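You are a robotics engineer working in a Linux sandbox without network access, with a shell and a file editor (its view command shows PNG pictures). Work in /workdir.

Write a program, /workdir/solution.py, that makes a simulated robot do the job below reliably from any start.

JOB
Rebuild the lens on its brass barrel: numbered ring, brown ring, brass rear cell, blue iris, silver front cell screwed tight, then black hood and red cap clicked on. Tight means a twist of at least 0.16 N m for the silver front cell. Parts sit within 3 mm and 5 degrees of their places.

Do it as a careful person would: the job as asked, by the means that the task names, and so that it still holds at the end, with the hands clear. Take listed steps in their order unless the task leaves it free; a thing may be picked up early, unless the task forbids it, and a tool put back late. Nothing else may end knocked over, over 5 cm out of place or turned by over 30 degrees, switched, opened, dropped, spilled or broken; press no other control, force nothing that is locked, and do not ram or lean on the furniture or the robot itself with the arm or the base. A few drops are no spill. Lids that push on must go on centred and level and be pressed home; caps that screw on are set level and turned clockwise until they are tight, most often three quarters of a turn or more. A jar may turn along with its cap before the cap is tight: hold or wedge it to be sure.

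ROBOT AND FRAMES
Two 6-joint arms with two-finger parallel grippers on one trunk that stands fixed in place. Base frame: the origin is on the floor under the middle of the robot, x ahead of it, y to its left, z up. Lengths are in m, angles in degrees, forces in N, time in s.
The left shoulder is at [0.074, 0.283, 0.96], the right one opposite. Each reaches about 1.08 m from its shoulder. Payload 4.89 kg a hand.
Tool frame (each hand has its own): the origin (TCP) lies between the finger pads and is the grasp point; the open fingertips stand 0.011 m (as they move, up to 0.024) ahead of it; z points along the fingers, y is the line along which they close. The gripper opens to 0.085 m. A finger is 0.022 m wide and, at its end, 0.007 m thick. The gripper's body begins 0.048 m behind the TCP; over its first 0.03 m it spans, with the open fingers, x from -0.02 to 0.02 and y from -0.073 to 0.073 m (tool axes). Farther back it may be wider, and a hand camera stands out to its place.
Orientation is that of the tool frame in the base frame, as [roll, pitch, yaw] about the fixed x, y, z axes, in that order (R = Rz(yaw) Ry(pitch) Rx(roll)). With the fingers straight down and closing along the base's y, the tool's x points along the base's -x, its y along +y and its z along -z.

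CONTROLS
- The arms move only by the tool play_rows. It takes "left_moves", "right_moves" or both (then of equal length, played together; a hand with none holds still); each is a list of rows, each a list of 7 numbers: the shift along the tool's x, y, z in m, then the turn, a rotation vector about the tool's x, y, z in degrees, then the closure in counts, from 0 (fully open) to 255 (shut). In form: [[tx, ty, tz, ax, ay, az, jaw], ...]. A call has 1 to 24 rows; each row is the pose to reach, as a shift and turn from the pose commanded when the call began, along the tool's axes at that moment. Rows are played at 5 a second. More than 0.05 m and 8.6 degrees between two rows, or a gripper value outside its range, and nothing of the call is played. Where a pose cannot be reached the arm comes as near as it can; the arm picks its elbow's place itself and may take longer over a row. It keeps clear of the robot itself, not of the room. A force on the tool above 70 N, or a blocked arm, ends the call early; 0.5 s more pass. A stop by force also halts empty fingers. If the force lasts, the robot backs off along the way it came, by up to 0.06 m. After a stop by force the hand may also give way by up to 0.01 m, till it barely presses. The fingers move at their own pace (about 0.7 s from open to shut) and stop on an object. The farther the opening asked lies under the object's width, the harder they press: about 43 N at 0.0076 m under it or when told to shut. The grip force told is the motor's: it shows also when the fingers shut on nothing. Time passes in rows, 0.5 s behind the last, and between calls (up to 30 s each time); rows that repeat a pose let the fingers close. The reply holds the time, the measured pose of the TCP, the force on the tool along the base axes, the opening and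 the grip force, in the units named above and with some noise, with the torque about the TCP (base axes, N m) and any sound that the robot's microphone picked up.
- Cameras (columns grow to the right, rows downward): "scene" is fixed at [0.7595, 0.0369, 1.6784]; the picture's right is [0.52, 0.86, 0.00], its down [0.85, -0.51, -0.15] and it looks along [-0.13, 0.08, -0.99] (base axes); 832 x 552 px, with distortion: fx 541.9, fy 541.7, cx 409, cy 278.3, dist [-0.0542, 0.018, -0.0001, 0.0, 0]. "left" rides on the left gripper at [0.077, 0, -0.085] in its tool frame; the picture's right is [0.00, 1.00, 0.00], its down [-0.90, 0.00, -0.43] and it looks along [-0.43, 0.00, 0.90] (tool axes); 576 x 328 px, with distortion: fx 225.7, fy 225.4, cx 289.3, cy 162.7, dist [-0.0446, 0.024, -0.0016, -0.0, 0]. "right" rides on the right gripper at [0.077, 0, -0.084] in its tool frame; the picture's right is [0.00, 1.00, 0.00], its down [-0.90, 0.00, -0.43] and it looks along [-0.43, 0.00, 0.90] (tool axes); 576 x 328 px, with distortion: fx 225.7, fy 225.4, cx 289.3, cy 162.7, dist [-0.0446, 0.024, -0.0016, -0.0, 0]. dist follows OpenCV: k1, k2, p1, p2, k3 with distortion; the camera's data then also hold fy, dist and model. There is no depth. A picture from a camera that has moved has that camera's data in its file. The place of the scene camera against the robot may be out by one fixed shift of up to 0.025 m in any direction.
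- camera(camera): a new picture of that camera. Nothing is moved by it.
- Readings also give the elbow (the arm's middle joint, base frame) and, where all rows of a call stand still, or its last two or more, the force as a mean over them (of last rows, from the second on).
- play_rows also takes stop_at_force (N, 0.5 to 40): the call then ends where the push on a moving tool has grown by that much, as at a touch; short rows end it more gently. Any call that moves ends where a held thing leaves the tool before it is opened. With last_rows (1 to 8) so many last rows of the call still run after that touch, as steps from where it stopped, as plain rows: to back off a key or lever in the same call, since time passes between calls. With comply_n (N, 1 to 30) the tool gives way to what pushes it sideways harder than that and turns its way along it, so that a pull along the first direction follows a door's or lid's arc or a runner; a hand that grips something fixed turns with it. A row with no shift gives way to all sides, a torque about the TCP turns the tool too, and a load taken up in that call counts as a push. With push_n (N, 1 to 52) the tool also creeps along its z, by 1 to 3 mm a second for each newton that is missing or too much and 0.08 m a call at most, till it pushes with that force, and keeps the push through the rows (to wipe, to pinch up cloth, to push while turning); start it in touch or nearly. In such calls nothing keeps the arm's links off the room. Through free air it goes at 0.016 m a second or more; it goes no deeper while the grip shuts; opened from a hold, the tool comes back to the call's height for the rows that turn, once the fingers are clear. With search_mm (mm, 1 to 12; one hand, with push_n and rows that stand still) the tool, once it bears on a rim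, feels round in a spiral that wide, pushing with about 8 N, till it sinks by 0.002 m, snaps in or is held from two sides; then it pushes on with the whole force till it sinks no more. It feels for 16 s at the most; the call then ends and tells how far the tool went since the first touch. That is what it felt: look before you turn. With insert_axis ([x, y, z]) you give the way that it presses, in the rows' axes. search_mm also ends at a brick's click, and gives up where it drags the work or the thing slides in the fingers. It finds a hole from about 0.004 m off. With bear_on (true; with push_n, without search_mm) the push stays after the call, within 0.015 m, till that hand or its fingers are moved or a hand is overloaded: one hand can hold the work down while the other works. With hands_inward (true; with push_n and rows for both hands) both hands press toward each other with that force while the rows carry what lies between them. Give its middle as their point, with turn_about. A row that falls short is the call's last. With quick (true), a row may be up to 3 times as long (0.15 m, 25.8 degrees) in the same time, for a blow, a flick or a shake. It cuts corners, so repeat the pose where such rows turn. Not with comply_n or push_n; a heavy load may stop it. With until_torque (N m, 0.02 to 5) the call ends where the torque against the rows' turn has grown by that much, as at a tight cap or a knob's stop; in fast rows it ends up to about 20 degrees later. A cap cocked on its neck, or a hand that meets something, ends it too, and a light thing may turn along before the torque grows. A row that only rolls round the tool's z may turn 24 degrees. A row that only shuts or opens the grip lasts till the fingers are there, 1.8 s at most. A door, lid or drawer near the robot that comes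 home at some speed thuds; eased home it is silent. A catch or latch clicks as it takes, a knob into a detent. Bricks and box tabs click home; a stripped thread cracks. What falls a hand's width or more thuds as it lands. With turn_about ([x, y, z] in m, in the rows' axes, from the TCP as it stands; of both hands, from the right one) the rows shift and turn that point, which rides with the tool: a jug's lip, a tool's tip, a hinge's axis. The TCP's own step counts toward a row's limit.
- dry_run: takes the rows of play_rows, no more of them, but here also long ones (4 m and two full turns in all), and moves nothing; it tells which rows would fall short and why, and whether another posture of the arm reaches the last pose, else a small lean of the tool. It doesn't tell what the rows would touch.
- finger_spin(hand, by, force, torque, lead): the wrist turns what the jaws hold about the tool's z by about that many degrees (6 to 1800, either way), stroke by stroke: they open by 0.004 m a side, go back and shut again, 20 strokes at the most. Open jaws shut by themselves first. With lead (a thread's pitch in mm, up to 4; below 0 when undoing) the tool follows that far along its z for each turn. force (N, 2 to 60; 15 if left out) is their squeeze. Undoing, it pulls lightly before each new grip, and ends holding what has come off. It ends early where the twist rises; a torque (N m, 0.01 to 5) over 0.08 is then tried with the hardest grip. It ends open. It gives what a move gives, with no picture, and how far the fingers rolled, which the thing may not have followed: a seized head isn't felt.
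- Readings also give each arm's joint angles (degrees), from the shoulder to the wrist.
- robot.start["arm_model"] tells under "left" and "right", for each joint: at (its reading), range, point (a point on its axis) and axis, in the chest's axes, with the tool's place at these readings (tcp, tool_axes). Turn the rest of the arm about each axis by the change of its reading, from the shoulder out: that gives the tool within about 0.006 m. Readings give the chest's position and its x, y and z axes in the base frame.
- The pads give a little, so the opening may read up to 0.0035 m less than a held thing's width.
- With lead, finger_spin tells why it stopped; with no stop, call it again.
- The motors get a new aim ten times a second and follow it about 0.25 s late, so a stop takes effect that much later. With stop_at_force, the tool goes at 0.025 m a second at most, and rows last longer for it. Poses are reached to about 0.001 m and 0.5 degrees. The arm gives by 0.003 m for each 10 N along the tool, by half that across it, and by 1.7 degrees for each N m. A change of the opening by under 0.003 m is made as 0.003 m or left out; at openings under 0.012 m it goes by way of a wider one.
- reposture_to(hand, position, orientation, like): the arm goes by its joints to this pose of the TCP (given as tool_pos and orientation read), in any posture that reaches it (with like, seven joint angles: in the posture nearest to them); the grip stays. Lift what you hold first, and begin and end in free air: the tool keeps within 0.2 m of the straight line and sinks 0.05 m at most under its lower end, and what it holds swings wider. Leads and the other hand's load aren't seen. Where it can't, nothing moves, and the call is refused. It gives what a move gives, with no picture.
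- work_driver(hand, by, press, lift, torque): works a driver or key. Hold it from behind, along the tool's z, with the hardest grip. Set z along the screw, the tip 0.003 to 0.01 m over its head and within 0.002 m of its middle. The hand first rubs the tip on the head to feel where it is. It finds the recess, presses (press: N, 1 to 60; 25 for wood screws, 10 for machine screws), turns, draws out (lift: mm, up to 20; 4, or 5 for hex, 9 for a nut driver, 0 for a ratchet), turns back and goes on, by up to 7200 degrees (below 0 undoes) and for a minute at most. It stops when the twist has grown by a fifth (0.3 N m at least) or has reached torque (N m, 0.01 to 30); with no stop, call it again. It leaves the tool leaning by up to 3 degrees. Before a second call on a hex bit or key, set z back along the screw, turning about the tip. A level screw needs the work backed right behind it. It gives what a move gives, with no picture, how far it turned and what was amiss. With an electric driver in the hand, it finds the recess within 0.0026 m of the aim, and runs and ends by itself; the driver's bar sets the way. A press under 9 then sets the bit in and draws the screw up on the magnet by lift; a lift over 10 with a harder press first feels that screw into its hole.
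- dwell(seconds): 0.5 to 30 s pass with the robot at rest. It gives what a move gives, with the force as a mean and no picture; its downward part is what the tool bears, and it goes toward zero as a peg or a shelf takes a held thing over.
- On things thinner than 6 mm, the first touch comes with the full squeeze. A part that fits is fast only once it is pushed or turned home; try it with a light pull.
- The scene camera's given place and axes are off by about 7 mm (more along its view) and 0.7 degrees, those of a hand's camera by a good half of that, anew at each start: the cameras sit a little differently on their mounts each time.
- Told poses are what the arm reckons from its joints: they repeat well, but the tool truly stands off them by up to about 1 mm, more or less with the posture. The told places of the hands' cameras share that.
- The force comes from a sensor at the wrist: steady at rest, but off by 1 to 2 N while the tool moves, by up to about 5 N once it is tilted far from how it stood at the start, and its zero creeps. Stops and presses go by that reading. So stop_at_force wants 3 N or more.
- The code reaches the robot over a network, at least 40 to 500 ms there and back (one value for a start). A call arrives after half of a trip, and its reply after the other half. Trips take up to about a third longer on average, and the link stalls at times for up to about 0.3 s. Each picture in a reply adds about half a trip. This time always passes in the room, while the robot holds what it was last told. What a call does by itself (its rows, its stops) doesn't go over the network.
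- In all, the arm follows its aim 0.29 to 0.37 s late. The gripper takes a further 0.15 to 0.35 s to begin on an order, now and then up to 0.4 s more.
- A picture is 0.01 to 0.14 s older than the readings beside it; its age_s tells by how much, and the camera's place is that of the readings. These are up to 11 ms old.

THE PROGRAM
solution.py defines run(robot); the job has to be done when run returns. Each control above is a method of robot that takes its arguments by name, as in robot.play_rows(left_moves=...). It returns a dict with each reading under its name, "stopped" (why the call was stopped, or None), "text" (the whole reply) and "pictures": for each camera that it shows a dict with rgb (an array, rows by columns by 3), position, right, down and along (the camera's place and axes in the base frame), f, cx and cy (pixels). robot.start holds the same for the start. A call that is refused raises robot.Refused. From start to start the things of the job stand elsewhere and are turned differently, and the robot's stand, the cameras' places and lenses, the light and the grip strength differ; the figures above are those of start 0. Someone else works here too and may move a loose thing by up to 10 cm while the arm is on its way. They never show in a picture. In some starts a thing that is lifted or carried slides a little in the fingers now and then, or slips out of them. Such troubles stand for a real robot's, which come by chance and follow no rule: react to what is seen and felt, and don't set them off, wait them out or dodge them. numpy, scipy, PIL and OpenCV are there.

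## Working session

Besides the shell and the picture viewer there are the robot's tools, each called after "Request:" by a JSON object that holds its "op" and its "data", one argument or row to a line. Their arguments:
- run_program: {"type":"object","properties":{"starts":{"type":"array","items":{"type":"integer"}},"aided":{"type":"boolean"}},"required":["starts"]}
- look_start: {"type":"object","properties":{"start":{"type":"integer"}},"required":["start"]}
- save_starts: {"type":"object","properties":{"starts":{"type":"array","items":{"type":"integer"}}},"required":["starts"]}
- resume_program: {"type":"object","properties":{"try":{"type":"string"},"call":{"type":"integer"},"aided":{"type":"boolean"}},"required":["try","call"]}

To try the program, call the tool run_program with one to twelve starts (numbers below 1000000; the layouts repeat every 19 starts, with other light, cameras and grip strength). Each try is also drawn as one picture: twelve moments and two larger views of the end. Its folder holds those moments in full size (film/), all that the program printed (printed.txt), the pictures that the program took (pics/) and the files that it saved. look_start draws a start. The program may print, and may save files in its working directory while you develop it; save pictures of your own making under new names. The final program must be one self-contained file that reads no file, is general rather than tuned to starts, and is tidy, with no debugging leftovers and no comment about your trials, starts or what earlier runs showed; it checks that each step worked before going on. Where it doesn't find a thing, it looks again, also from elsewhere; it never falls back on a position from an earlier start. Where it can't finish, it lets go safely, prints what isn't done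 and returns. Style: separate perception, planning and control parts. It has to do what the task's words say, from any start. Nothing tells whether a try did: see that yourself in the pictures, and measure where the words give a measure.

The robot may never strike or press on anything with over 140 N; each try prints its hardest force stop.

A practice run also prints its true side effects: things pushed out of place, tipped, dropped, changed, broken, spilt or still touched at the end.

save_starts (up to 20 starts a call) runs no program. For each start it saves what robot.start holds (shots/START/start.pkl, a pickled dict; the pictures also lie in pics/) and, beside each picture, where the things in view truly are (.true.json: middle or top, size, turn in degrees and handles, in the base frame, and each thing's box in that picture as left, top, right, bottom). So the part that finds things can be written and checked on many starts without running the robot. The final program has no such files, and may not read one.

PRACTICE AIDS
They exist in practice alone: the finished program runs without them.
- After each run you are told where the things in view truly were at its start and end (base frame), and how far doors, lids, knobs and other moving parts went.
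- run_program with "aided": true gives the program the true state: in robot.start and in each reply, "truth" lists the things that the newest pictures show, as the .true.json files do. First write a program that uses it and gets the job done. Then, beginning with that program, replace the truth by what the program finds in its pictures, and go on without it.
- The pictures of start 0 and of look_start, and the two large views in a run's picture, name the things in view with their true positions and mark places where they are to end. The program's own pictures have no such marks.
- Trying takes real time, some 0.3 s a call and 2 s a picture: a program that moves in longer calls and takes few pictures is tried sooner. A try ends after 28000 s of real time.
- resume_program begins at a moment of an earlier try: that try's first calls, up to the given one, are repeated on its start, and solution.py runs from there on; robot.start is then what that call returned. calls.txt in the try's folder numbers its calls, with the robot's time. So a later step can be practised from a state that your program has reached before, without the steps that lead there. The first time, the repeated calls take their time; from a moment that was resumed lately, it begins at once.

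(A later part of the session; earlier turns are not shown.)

```bash
cd /workdir; cut -c1-250 runs/010_start0/printed.txt | head -150
```

```text
 > survey ()
   #1 t2 l 6x[137.2, 75.2, -21.8][0, 0, -17, 0]  -> [510.1, 420.4, 1080.3] [-180.0, 0.0, -162.9] F [0.4, -0.7, 0.0] M [0.12, 0.06, 0.01] w 85.2 0.1  
   #2 t5 r 11x[39.2, -306.5, -61.5][0, 0, 17, 0]  -> [509.9, -420.7, 1079.8] [179.6, -0.1, 162.9] F [-0.2, 0.3, -0.1] M [-0.04, 0.0, 0.0] w 85.2 0.0  
 > scene_view ()
   #3 camera scene pic 0
 < scene_view  = View (0.1s) 
 < find_shape (brass barrel,[750.0, 0.0, 740.0]) = S([782.87, 133.27, 740.0] lean 0.0 m 0.95) (0.3s) 
 > gauge (left)
   #4 t7 l 2x[0.0, 0.0, 0.0][0, 0, 0, 2]  -> [510.3, 420.2, 1080.2] [179.9, 0.0, -162.9] F [0.7, -0.9, 0.2] M [0.14, 0.11, 0.01] w 85.2 0.1  
   #5 t11 l 19x[-176.2, -354.8, 208.6][0, 0, 29, 2]  -> [783.7, 133.9, 871.2] [179.9, 0.1, 168.4] F [0.4, -0.1, -0.2] M [0.0, 0.06, 0.01] w 85.2 0.1  
   #6 camera left pic 1
 < find_shape (brass barrel,[782.87, 133.27, 740.0]) = S([787.28, 114.94, 738.57] lean 0.0 m 0.91) (0.1s) 
 > circle_barrel (left,[787.28, 114.94, 740.0])
   #7 t16 l 16x[42.1, -25.3, -29.9][0, 0, -99, 2]  -> [737.9, 117.0, 901.9] [180.0, 0.0, -93.0] F [0.7, -0.3, 0.0] M [0.03, 0.1, 0.01] w 85.2 0.0  
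   #8 camera left pic 2
   #9 t18 l 5x[-0.5, -49.4, 75.9][0, 0, 0, 2]  -> [786.7, 115.4, 825.0] [180.0, 0.0, -93.1] F [0.4, -0.4, 0.3] M [0.06, 0.03, 0.01] w 85.2 0.1  
   #10 camera left pic 3
   #11 t22 l 16x[0.4, -0.6, -1.0][0, 0, 100, 2]  -> [787.4, 114.6, 826.1] [-179.9, 0.1, 167.4] F [0.6, -0.3, 0.5] M [0.04, 0.09, 0.01] w 85.2 0.0  
   #12 camera left pic 4
   #13 t24 l 4x[0.1, 0.2, -74.9][0, 0, 0, 2]  -> [787.2, 115.0, 901.6] [-179.9, 0.0, 167.0] F [0.1, -0.5, -0.4] M [0.07, 0.02, -0.01] w 85.2 0.0  
   #14 camera left pic 5
   #15 t28 l 16x[49.2, 8.6, 0.6][0, 0, 100, 2]  -> [741.9, 135.2, 901.1] [-180.0, 0.2, 66.8] F [1.1, -0.7, -0.2] M [0.11, 0.15, 0.01] w 85.2 0.0  
   #16 camera left pic 6
   #17 t30 l 5x[-0.5, 49.7, 75.1][0, 0, 0, 2]  -> [786.2, 114.2, 825.0] [-179.9, -0.3, 66.9] F [0.4, 0.1, 0.3] M [-0.03, 0.06, 0.01] w 85.2 0.1  
   #18 camera left pic 7
 < find_shape (brass barrel,[787.28, 114.94, 740.0]) = S([784.14, 116.53, 738.14] lean 0.0 m 0.98) (0.0s) 
 < find_shape (brass barrel,[787.28, 114.94, 740.0]) = S([784.82, 116.05, 738.0] lean 0.0 m 0.95) (0.0s) 
 < find_shape (brass barrel,[787.28, 114.94, 740.0]) = S([787.54, 114.73, 737.96] lean 0.0 m 0.99) (0.1s) 
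 < find_shape (brass barrel,[787.28, 114.94, 740.0]) = S([787.64, 115.43, 738.63] lean 0.0 m 0.87) (0.0s) 
 < find_shape (brass barrel,[787.28, 114.94, 740.0]) = S([785.37, 112.64, 740.11] lean 0.0 m 0.92) (0.0s) 
 < find_shape (brass barrel,[787.28, 114.94, 740.0]) = S([785.49, 112.82, 738.31] lean 0.0 m 0.71) (0.0s) 
 < calibrate ([787.28, 114.94, 740.0]) = ([785.51, 114.31, 740.0],[0.33, 0.2, -2.52, 6.17, -8.05, -1.42],0.8949) (0.4s) 
 < circle_barrel  = ([785.51, 114.31, 740.0],[0.33, 0.2, -2.52, 6.17, -8.05, -1.42]) (0.5s) 
 > feel_top (left,0.022,0.06,0.015)
   #19 t32 l 2x[0.0, 0.0, 0.0][0, 0, 0, 189]  -> [787.0, 114.8, 825.3] [-179.9, -0.3, 67.1] F [0.4, 0.0, -0.1] M [0.0, 0.05, 0.02] w 22.4 0.1  
   #20 t36 l 16x[-1.0, -1.2, -13.7][0, 0, -100, 189]  -> [785.4, 114.0, 839.2] [-180.0, -0.2, 166.8] F [0.6, -0.1, 0.2] M [0.0, 0.08, -0.01] w 22.4 0.0  
   #21 t37 l 2x[-0.0, 0.3, 0.2][0, 0, 0, 189] {'stop_at_force': 6} -> [785.3, 114.1, 839.1] [-179.9, 0.2, 167.3] F [0.9, -0.9, 0.0] M [0.12, 0.14, -0.01] w 22.4 0.1  
   #22 t42 l 24x[-0.0, 0.2, 23.3][0, 0, 0, 189] {'stop_at_force': 4} -> [786.0, 114.2, 824.1] [-179.9, 0.2, 167.3] F [1.3, 0.0, 1.1] M [0.0, 0.16, 0.01] w 22.4 0.1 stopped in row 20 (left hand): the force on the tool changed by as much as was asked; 
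 < feel_top  = 0.06014 (0.0s) 
 < find_shape (brass barrel,[785.51, 114.31, 740.14]) = S([785.33, 114.17, 740.55] lean 0.0 m 0.96) (0.1s) 
 < find_shape (brass barrel,[785.51, 114.31, 740.14]) = S([785.49, 114.3, 739.95] lean 0.0 m 0.96) (0.1s) 
 < find_shape (brass barrel,[785.51, 114.31, 740.14]) = S([785.73, 114.33, 739.86] lean 0.0 m 1.00) (0.1s) 
 < find_shape (brass barrel,[785.51, 114.31, 740.14]) = S([785.41, 114.51, 740.19] lean 0.0 m 0.93) (0.0s) 
 < find_shape (brass barrel,[785.51, 114.31, 740.14]) = S([784.85, 115.34, 742.34] lean 0.0 m 0.93) (0.0s) 
 < find_shape (brass barrel,[785.51, 114.31, 740.14]) = S([785.47, 114.87, 740.49] lean 0.0 m 0.69) (0.0s) 
 < calibrate ([785.51, 114.31, 740.14]) = ([785.51, 114.31, 740.14],[0.31, 0.27, -2.62, 6.24, -7.9, -1.41],0.8963) (0.4s) 
 < find_shape (numbered ring,[785.51, 114.31, 740.14]) = S([709.19, 30.19, 740.14] lean 0.0 m 0.97) (0.3s)   TRUTH [0.711, 0.03, 0.746] z [0.74, 0.752] tilt 0
 < find_shape (brown ring,[785.51, 114.31, 740.14]) = S([875.06, 68.34, 740.14] lean 0.0 m 0.78) (0.2s)   TRUTH [0.872, 0.069, 0.75] z [0.74, 0.76] tilt 0
 < find_shape (brass rear cell,[785.51, 114.31, 740.14]) = S([901.11, -21.96, 740.14] lean 0.0 m 0.90) (0.2s)   TRUTH [0.898, -0.02, 0.749] z [0.74, 0.759] tilt 0
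 < find_shape (blue iris,[785.51, 114.31, 740.14]) = S([542.5, 149.78, 740.14] lean 0.0 m 0.80) (0.2s)   TRUTH [0.546, 0.147, 0.747] z [0.74, 0.754] tilt 0
 < find_shape (silver front cell,[785.51, 114.31, 740.14]) = S([641.85, 253.14, 740.14] lean 0.0 m 1.00) (0.2s)   TRUTH [0.643, 0.249, 0.755] z [0.74, 0.77] tilt 0
 < find_shape (black hood,[785.51, 114.31, 740.14]) = S([801.93, -62.61, 740.14] lean 0.0 m 0.74) (0.2s)   TRUTH [0.802, -0.058, 0.752] z [0.74, 0.764] tilt 0
 < find_shape (red cap,[785.51, 114.31, 740.14]) = S([746.3, 228.57, 740.14] lean 0.0 m 0.65) (0.2s)   TRUTH [0.745, 0.222, 0.746] z [0.74, 0.751] tilt 0
   #23 t46 l 4x[-0.2, -0.1, -60.0][0, 0, 0, 189]  -> [785.7, 114.5, 884.1] [180.0, -0.1, 166.8] F [1.0, -0.3, -0.5] M [0.03, 0.16, -0.01] w 22.4 0.1  
   #24 t49 l 15x[338.7, 234.5, -195.3][0, 0, -31, 189]  -> [508.3, 418.9, 1079.6] [-179.8, 0.0, -162.6] F [1.1, -1.1, -0.7] M [0.15, 0.14, 0.0] w 22.4 0.0  
 > gauge (right)
   #25 t50 r 2x[0.0, 0.0, 0.0][0, 0, 0, 2]  -> [510.0, -420.5, 1079.7] [179.7, -0.1, 162.9] F [-0.1, -0.2, -0.5] M [0.04, 0.01, 0.0] w 85.2 0.0  
   #26 t56 r 24x[-98.2, 545.6, 195.2][0, 0, -41, 2]  -> [764.0, 73.8, 887.2] [-180.0, 0.0, -155.6] F [-0.7, 0.0, -0.3] M [0.0, -0.11, 0.01] w 85.2 0.1  
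   #27 t58 r 3x[-36.3, 28.0, 16.1][0, 0, -3, 2]  -> [785.8, 114.2, 870.8] [-180.0, -0.1, -152.2] F [-0.4, -0.2, -0.1] M [0.02, -0.07, 0.0] w 85.2 0.2  
   #28 camera right pic 8
 < find_shape (brass barrel,[785.51, 114.31, 740.14]) = S([788.74, 116.92, 735.06] lean 0.0 m 0.99) (0.0s) 
 > circle_barrel (right,[788.74, 116.92, 740.14])
   #29 t62 r 16x[45.4, -7.7, -30.3][0, 0, -100, 2]  -> [749.2, 85.9, 901.5] [-180.0, 0.0, -52.1] F [-0.5, 0.2, -0.5] M [-0.02, -0.07, 0.0] w 85.2 0.1  
   #30 camera right pic 9
   #31 t64 r 5x[-0.2, -50.3, 75.4][0, 0, 0, 2]  -> [788.3, 117.2, 826.0] [179.9, 0.0, -52.1] F [-0.1, -0.4, 0.1] M [0.05, -0.01, 0.01] w 85.2 0.0  
   #32 camera right pic 10
   #33 t68 r 16x[0.5, -0.2, -0.1][0, 0, 100, 2]  -> [789.1, 116.7, 825.9] [-180.0, 0.0, -152.0] F [-0.6, -0.5, -0.3] M [0.08, -0.08, 0.01] w 85.2 0.0  
   #34 camera right pic 11
   #35 t70 r 5x[3.8, -0.2, -75.2][0, 0, 0, 2]  -> [785.9, 114.8, 901.6] [180.0, 0.2, -152.5] F [-0.2, 0.1, -0.8] M [-0.02, -0.03, -0.01] w 85.2 0.1  
   #36 camera right pic 12
   #37 t74 r 16x[45.8, 8.9, 0.3][0, 0, 100, 2]  -> [740.7, 101.5, 900.7] [-179.9, 0.1, 108.2] F [0.4, -0.4, -0.7] M [0.05, 0.06, 0.0] w 85.2 0.0  
   #38 camera right pic 13
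   #39 t76 r 5x[-0.2, 50.6, 74.5][0, 0, 0, 2]  -> [788.9, 116.4, 825.9] [179.8, -0.2, 107.7] F [-0.2, -0.4, -0.6] M [0.06, -0.02, 0.01] w 85.2 0.1  
   #40 camera right pic 14
 < find_shape (brass barrel,[788.74, 116.92, 740.14]) = S([781.94, 115.88, 734.96] lean 0.0 m 0.91) (0.0s) 
 < find_shape (brass barrel,[788.74, 116.92, 740.14]) = S([782.61, 116.75, 734.37] lean 0.0 m 1.00) (0.1s) 
 < find_shape (brass barrel,[788.74, 116.92, 740.14]) = S([788.83, 116.7, 734.63] lean 0.0 m 1.00) (0.0s) 
 < find_shape (brass barrel,[788.74, 116.92, 740.14]) = S([789.11, 117.06, 734.41] lean 0.0 m 0.91) (0.0s) 
 < find_shape (brass barrel,[788.74, 116.92, 740.14]) = S([788.46, 110.9, 735.01] lean 0.0 m 0.93) (0.0s) 
 < find_shape (brass barrel,[788.74, 116.92, 740.14]) = S([788.17, 110.39, 734.42] lean 0.0 m 0.83) (0.0s) 
 < calibrate ([788.74, 116.92, 740.14]) = ([785.87, 113.96, 740.14],[0.06, -1.41, -6.97, -1.04, -6.96, 0.38],0.9454) (0.3s) 
 < circle_barrel  = ([785.87, 113.96, 740.14],[0.06, -1.41, -6.97, -1.04, -6.96, 0.38]) (0.5s) 
 > fit (numbered ring)
 > locate (numbered ring)
 > look_at (numbered ring,[709.19, 30.19, 740.14],0.02)
 > plan_grasp (numbered ring,[709.19, 30.19, 740.14])
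 < plan_grasp  = (left,P([709.19, 30.19, 760.8] y-6 t0)) (0.0s) 
   #41 t78 r 3x[0.2, 0.2, -45.3][0, 0, 0, 2]  -> [789.2, 116.7, 872.0] [179.8, -0.2, 107.7] F [0.0, -0.3, -0.7] M [0.06, 0.01, 0.0] w 85.2 0.1  
   #42 t83 r 20x[-425.7, -428.3, -211.0][0, 0, -55, 2]  -> [511.3, -419.3, 1082.1] [-179.7, 0.0, 162.6] F [0.0, -0.1, -0.5] M [0.02, 0.02, 0.01] w 85.2 0.1  
   #43 t85 l 2x[0.0, 0.0, 0.0][0, 0, 0, 2]  -> [508.5, 418.8, 1079.6] [-179.9, 0.0, -162.6] F [0.6, -0.3, -0.1] M [0.04, 0.08, 0.02] w 84.0 0.0  
   #44 t90 l 21x[-75.3, -430.5, 218.9][0, 0, 23, 2]  -> [710.0, 31.0, 860.2] [179.7, 0.3, 174.2] F [0.1, 0.4, 0.6] M [-0.08, 0.03, 0.01] w 84.0 0.2  
   #45 camera left pic 15
 < find_shape (numbered ring,[709.19, 30.19, 740.14]) = S([711.52, 31.12, 740.14] lean 0.0 m 0.93) (0.1s)   TRUTH [0.711, 0.03, 0.746] z [0.74, 0.752] tilt 0
 < look_at  = (S([711.52, 31.12, 740.14] lean 0.0 m 0.93),View) (0.1s) 
 < locate  = ([711.52, 31.12, 740.14],View) (0.1s) 
 > plan_grasp (numbered ring,[711.52, 31.12, 740.14],View)
 < plan_grasp  = (left,P([711.52, 31.12, 760.8] y-6 t0)) (0.3s) 
 > pick (numbered ring,left,P([711.52, 31.12, 760.8] y-6 t0))
   #46 t92 l 2x[0.0, 0.0, 0.0][0, 0, 0, 49]  -> [710.0, 31.2, 860.4] [179.8, 0.3, 174.2] F [0.3, 0.3, 0.2] M [-0.06, 0.05, 0.01] w 69.2 0.0  
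   #47 t93 l 2x[-1.5, 0.0, 14.0][0, 0, 0, 49]  -> [711.4, 31.5, 846.8] [-180.0, -0.4, 174.2] F [0.2, 0.4, -0.1] M [-0.04, 0.04, 0.02] w 69.2 0.1  
   #48 t97 l 14x[-0.5, -0.4, 51.0][0, 0, 0, 49] {'stop_at_force': 6} -> [712.0, 31.1, 795.9] [-179.8, 0.0, 174.7] F [1.0, 0.2, 0.0] M [-0.04, 0.15, 0.03] w 69.2 0.1  
   #49 camera left pic 16
 < find_shape (numbered ring,[711.52, 31.12, 740.14]) = None (0.0s)   TRUTH [0.688, 0.092, 0.746] z [0.74, 0.752] tilt 0
numbered ring: it is no longer where it was seen
   #50 t99 l 2x[0.0, 0.0, 0.0][0, 0, 0, 2]  -> [712.0, 31.1, 795.9] [-179.8, 0.0, 174.7] F [1.0, 0.3, 0.4] M [-0.05, 0.14, 0.03] w 85.2 0.2  
   #51 t100 l 3x[0.0, -0.2, -45.2][0, 0, 0, 2]  -> [711.7, 31.2, 841.0] [179.8, 0.3, 174.7] F [0.2, 0.4, -0.6] M [-0.06, 0.03, 0.0] w 85.2 0.0  
 > fit (numbered ring)
 > locate (numbered ring)
 > look_at (numbered ring,[711.52, 31.12, 740.14],0.02)
 > plan_grasp (numbered ring,[711.52, 31.12, 740.14])
 < plan_grasp  = (left,P([711.52, 31.12, 760.8] y-6 t0)) (0.0s) 
   #52 t101 l 2x[0.0, 0.0, 0.0][0, 0, 0, 2]  -> [711.7, 31.2, 840.8] [179.8, 0.2, 174.7] F [0.4, -0.1, -0.4] M [0.0, 0.07, 0.0] w 85.2 0.0  
   #53 t102 l 2x[-0.1, 0.1, -20.4][0, 0, 0, 2]  -> [711.5, 31.2, 861.3] [179.8, 0.2, 174.7] F [0.5, -0.5, -1.0] M [0.06, 0.09, 0.0] w 85.2 0.1  
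   #54 t104 l 2x[-0.0, -0.1, 0.2][0, 0, 0, 2]  -> [711.6, 31.3, 861.4] [-179.8, 0.0, 174.2] F [0.9, -0.3, -0.2] M [0.04, 0.15, 0.0] w 85.2 0.0  
   #55 camera left pic 17
 < find_shape (numbered ring,[711.52, 31.12, 740.14]) = S([688.93, 92.98, 740.14] lean 0.0 m 0.99) (0.1s)   TRUTH [0.688, 0.092, 0.746] z [0.74, 0.752] tilt 0
 < look_at  = (S([688.93, 92.98, 740.14] lean 0.0 m 0.99),View) (0.2s) 
 > look_at (numbered ring,[688.93, 92.98, 740.14],0.02)
 > plan_grasp (numbered ring,[688.93, 92.98, 740.14])
 < plan_grasp  = (left,P([688.93, 92.98, 760.8] y-17 t0)) (0.0s) 
   #56 t105 l 2x[0.0, 0.0, 0.0][0, 0, 0, 2]  -> [711.6, 31.3, 861.3] [-179.8, 0.0, 174.2] F [1.0, -0.5, -0.1] M [0.07, 0.15, 0.0] w 85.2 0.1  
   #57 t107 l 4x[28.8, 59.1, -0.1][0, 0, 11, 2]  -> [688.5, 92.2, 861.1] [-179.7, 0.2, 163.3] F [0.7, 0.0, -0.3] M [-0.01, 0.09, 0.02] w 85.2 0.0  
   #58 camera left pic 18
 < find_shape (numbered ring,[688.93, 92.98, 740.14]) = S([689.27, 92.71, 740.14] lean 0.0 m 1.00) (0.1s)   TRUTH [0.688, 0.092, 0.746] z [0.74, 0.752] tilt 0
 < look_at  = (S([689.27, 92.71, 740.14] lean 0.0 m 1.00),View) (0.2s) 
 < locate  = ([689.27, 92.71, 740.14],View) (0.3s) 
 > plan_grasp (numbered ring,[689.27, 92.71, 740.14],View)
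 < plan_grasp  = (left,P([689.27, 92.71, 760.8] y58 t0)) (0.3s) 
 > pick (numbered ring,left,P([689.27, 92.71, 760.8] y58 t0))
   #59 t109 l 2x[0.0, 0.0, 0.0][0, 0, 0, 49]  -> [688.5, 92.0, 860.9] [-179.7, 0.2, 163.4] F [0.6, -0.4, -0.2] M [0.05, 0.08, 0.01] w 69.2 0.0  
   #60 t112 l 12x[-0.5, 1.0, 14.5][0, 0, -75, 49]  -> [689.8, 93.2, 846.3] [179.6, 0.1, -121.6] F [0.7, -0.2, 0.3] M [0.04, 0.1, 0.02] w 69.2 0.0  
   #61 t116 l 14x[0.8, -0.2, 50.5][0, 0, 0, 49] {'stop_at_force': 6} -> [689.9, 92.9, 795.7] [-179.9, 0.1, -121.6] F [0.8, -0.2, 0.7] M [0.03, 0.09, 0.03] w 69.2 0.1  
   #62 camera left pic 19
 < find_shape (numbered ring,[689.27, 92.71, 740.14]) = S([689.04, 92.86, 740.14] lean 0.0 m 0.96) (0.1s)   TRUTH [0.688, 0.092, 0.746] z [0.74, 0.752] tilt 0
   #63 t118 l 2x[0.5, 0.7, 1.9][0, 0, 0, 49] {'stop_at_force': 6} -> [688.6, 92.5, 793.7] [-179.9, 0.1, -121.6] F [0.6, 0.3, 0.2] M [-0.02, 0.08, 0.02] w 69.2 0.0  
   #64 t120 l 9x[-0.5, -0.1, 28.4][0, 0, 0, 49] {'stop_at_force': 6} -> [689.3, 93.3, 765.4] [-179.9, 0.1, -121.6] F [0.8, -0.6, 0.4] M [0.07, 0.1, 0.02] w 69.2 0.1  
   #65 t121 l 2x[0.5, -0.0, 1.6][0, 0, 0, 49] {'stop_at_force': 6} -> [688.3, 92.5, 764.3] [-179.9, 0.1, -121.6] F [0.7, -0.6, -0.2] M [0.08, 0.1, 0.01] w 69.2 0.1  
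   #66 t122 l 2x[-0.7, -0.4, 2.0][0, 0, 0, 49] {'stop_at_force': 6} -> [689.0, 93.3, 762.1] [179.6, -0.4, -121.6] F [0.4, 0.0, 0.0] M [-0.01, 0.05, 0.01] w 69.2 0.1  
   #67 t124 l 2x[0.3, -0.3, 1.3][0, 0, 0, 49] {'stop_at_force': 6} -> [689.5, 92.8, 760.6] [-180.0, 0.1, -121.6] F [0.7, 0.0, 0.1] M [-0.01, 0.09, 0.01] w 69.2 0.1  
   #68 t126 l 2x[0.0, 0.0, 0.0][0, 0, 0, 255]  -> [689.4, 92.8, 760.7] [-179.9, 0.1, -121.3] F [0.6, -0.5, -0.1] M [0.07, 0.08, 0.01] w 55.3 42.7  
 < pick  = [0.22, 0.0, 20.46] (0.2s) 
 > set_on (numbered ring,left,[0.22, 0.0, 20.46])
   #69 t128 l 5x[-0.2, -0.2, -89.3][0, 0, 0, 255]  -> [689.3, 92.9, 849.9] [180.0, 0.1, -121.3] F [0.2, -0.7, -1.1] M [0.09, 0.02, -0.02] w 55.3 42.6  
   #70 t131 l 12x[-68.3, -71.1, 0.1][0, 0, 72, 255]  -> [786.0, 113.7, 850.1] [-179.9, -0.1, 167.1] F [0.2, 0.0, -0.3] M [-0.02, 0.02, 0.01] w 55.3 42.3  
 > check_hold (left,numbered ring,[0.22, 0.0, 20.46])
   #71 camera left pic 20
 < find_shape (numbered ring,[785.74, 113.72, 829.65]) = S([784.58, 114.89, 830.45] lean 0.0 m 0.86) (0.1s)   TRUTH [0.785, 0.114, 0.835] z [0.829, 0.841] tilt 0
 < find_held (numbered ring,[785.74, 113.72, 829.65]) = S([784.21, 114.97, 830.93] lean 0.7 m 0.86) (0.2s)   TRUTH [0.785, 0.114, 0.835] z [0.829, 0.841] tilt 0
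 < check_hold  = [2.0, 0.0, 19.18] (0.2s) 
   #72 t134 l 8x[-1.4, 0.5, 24.8][0, 0, 0, 255] {'stop_at_force': 6} -> [787.2, 114.0, 825.5] [-179.9, -0.1, 166.7] F [-0.4, 0.0, 0.4] M [0.01, -0.06, 0.02] w 55.3 43.1  
```

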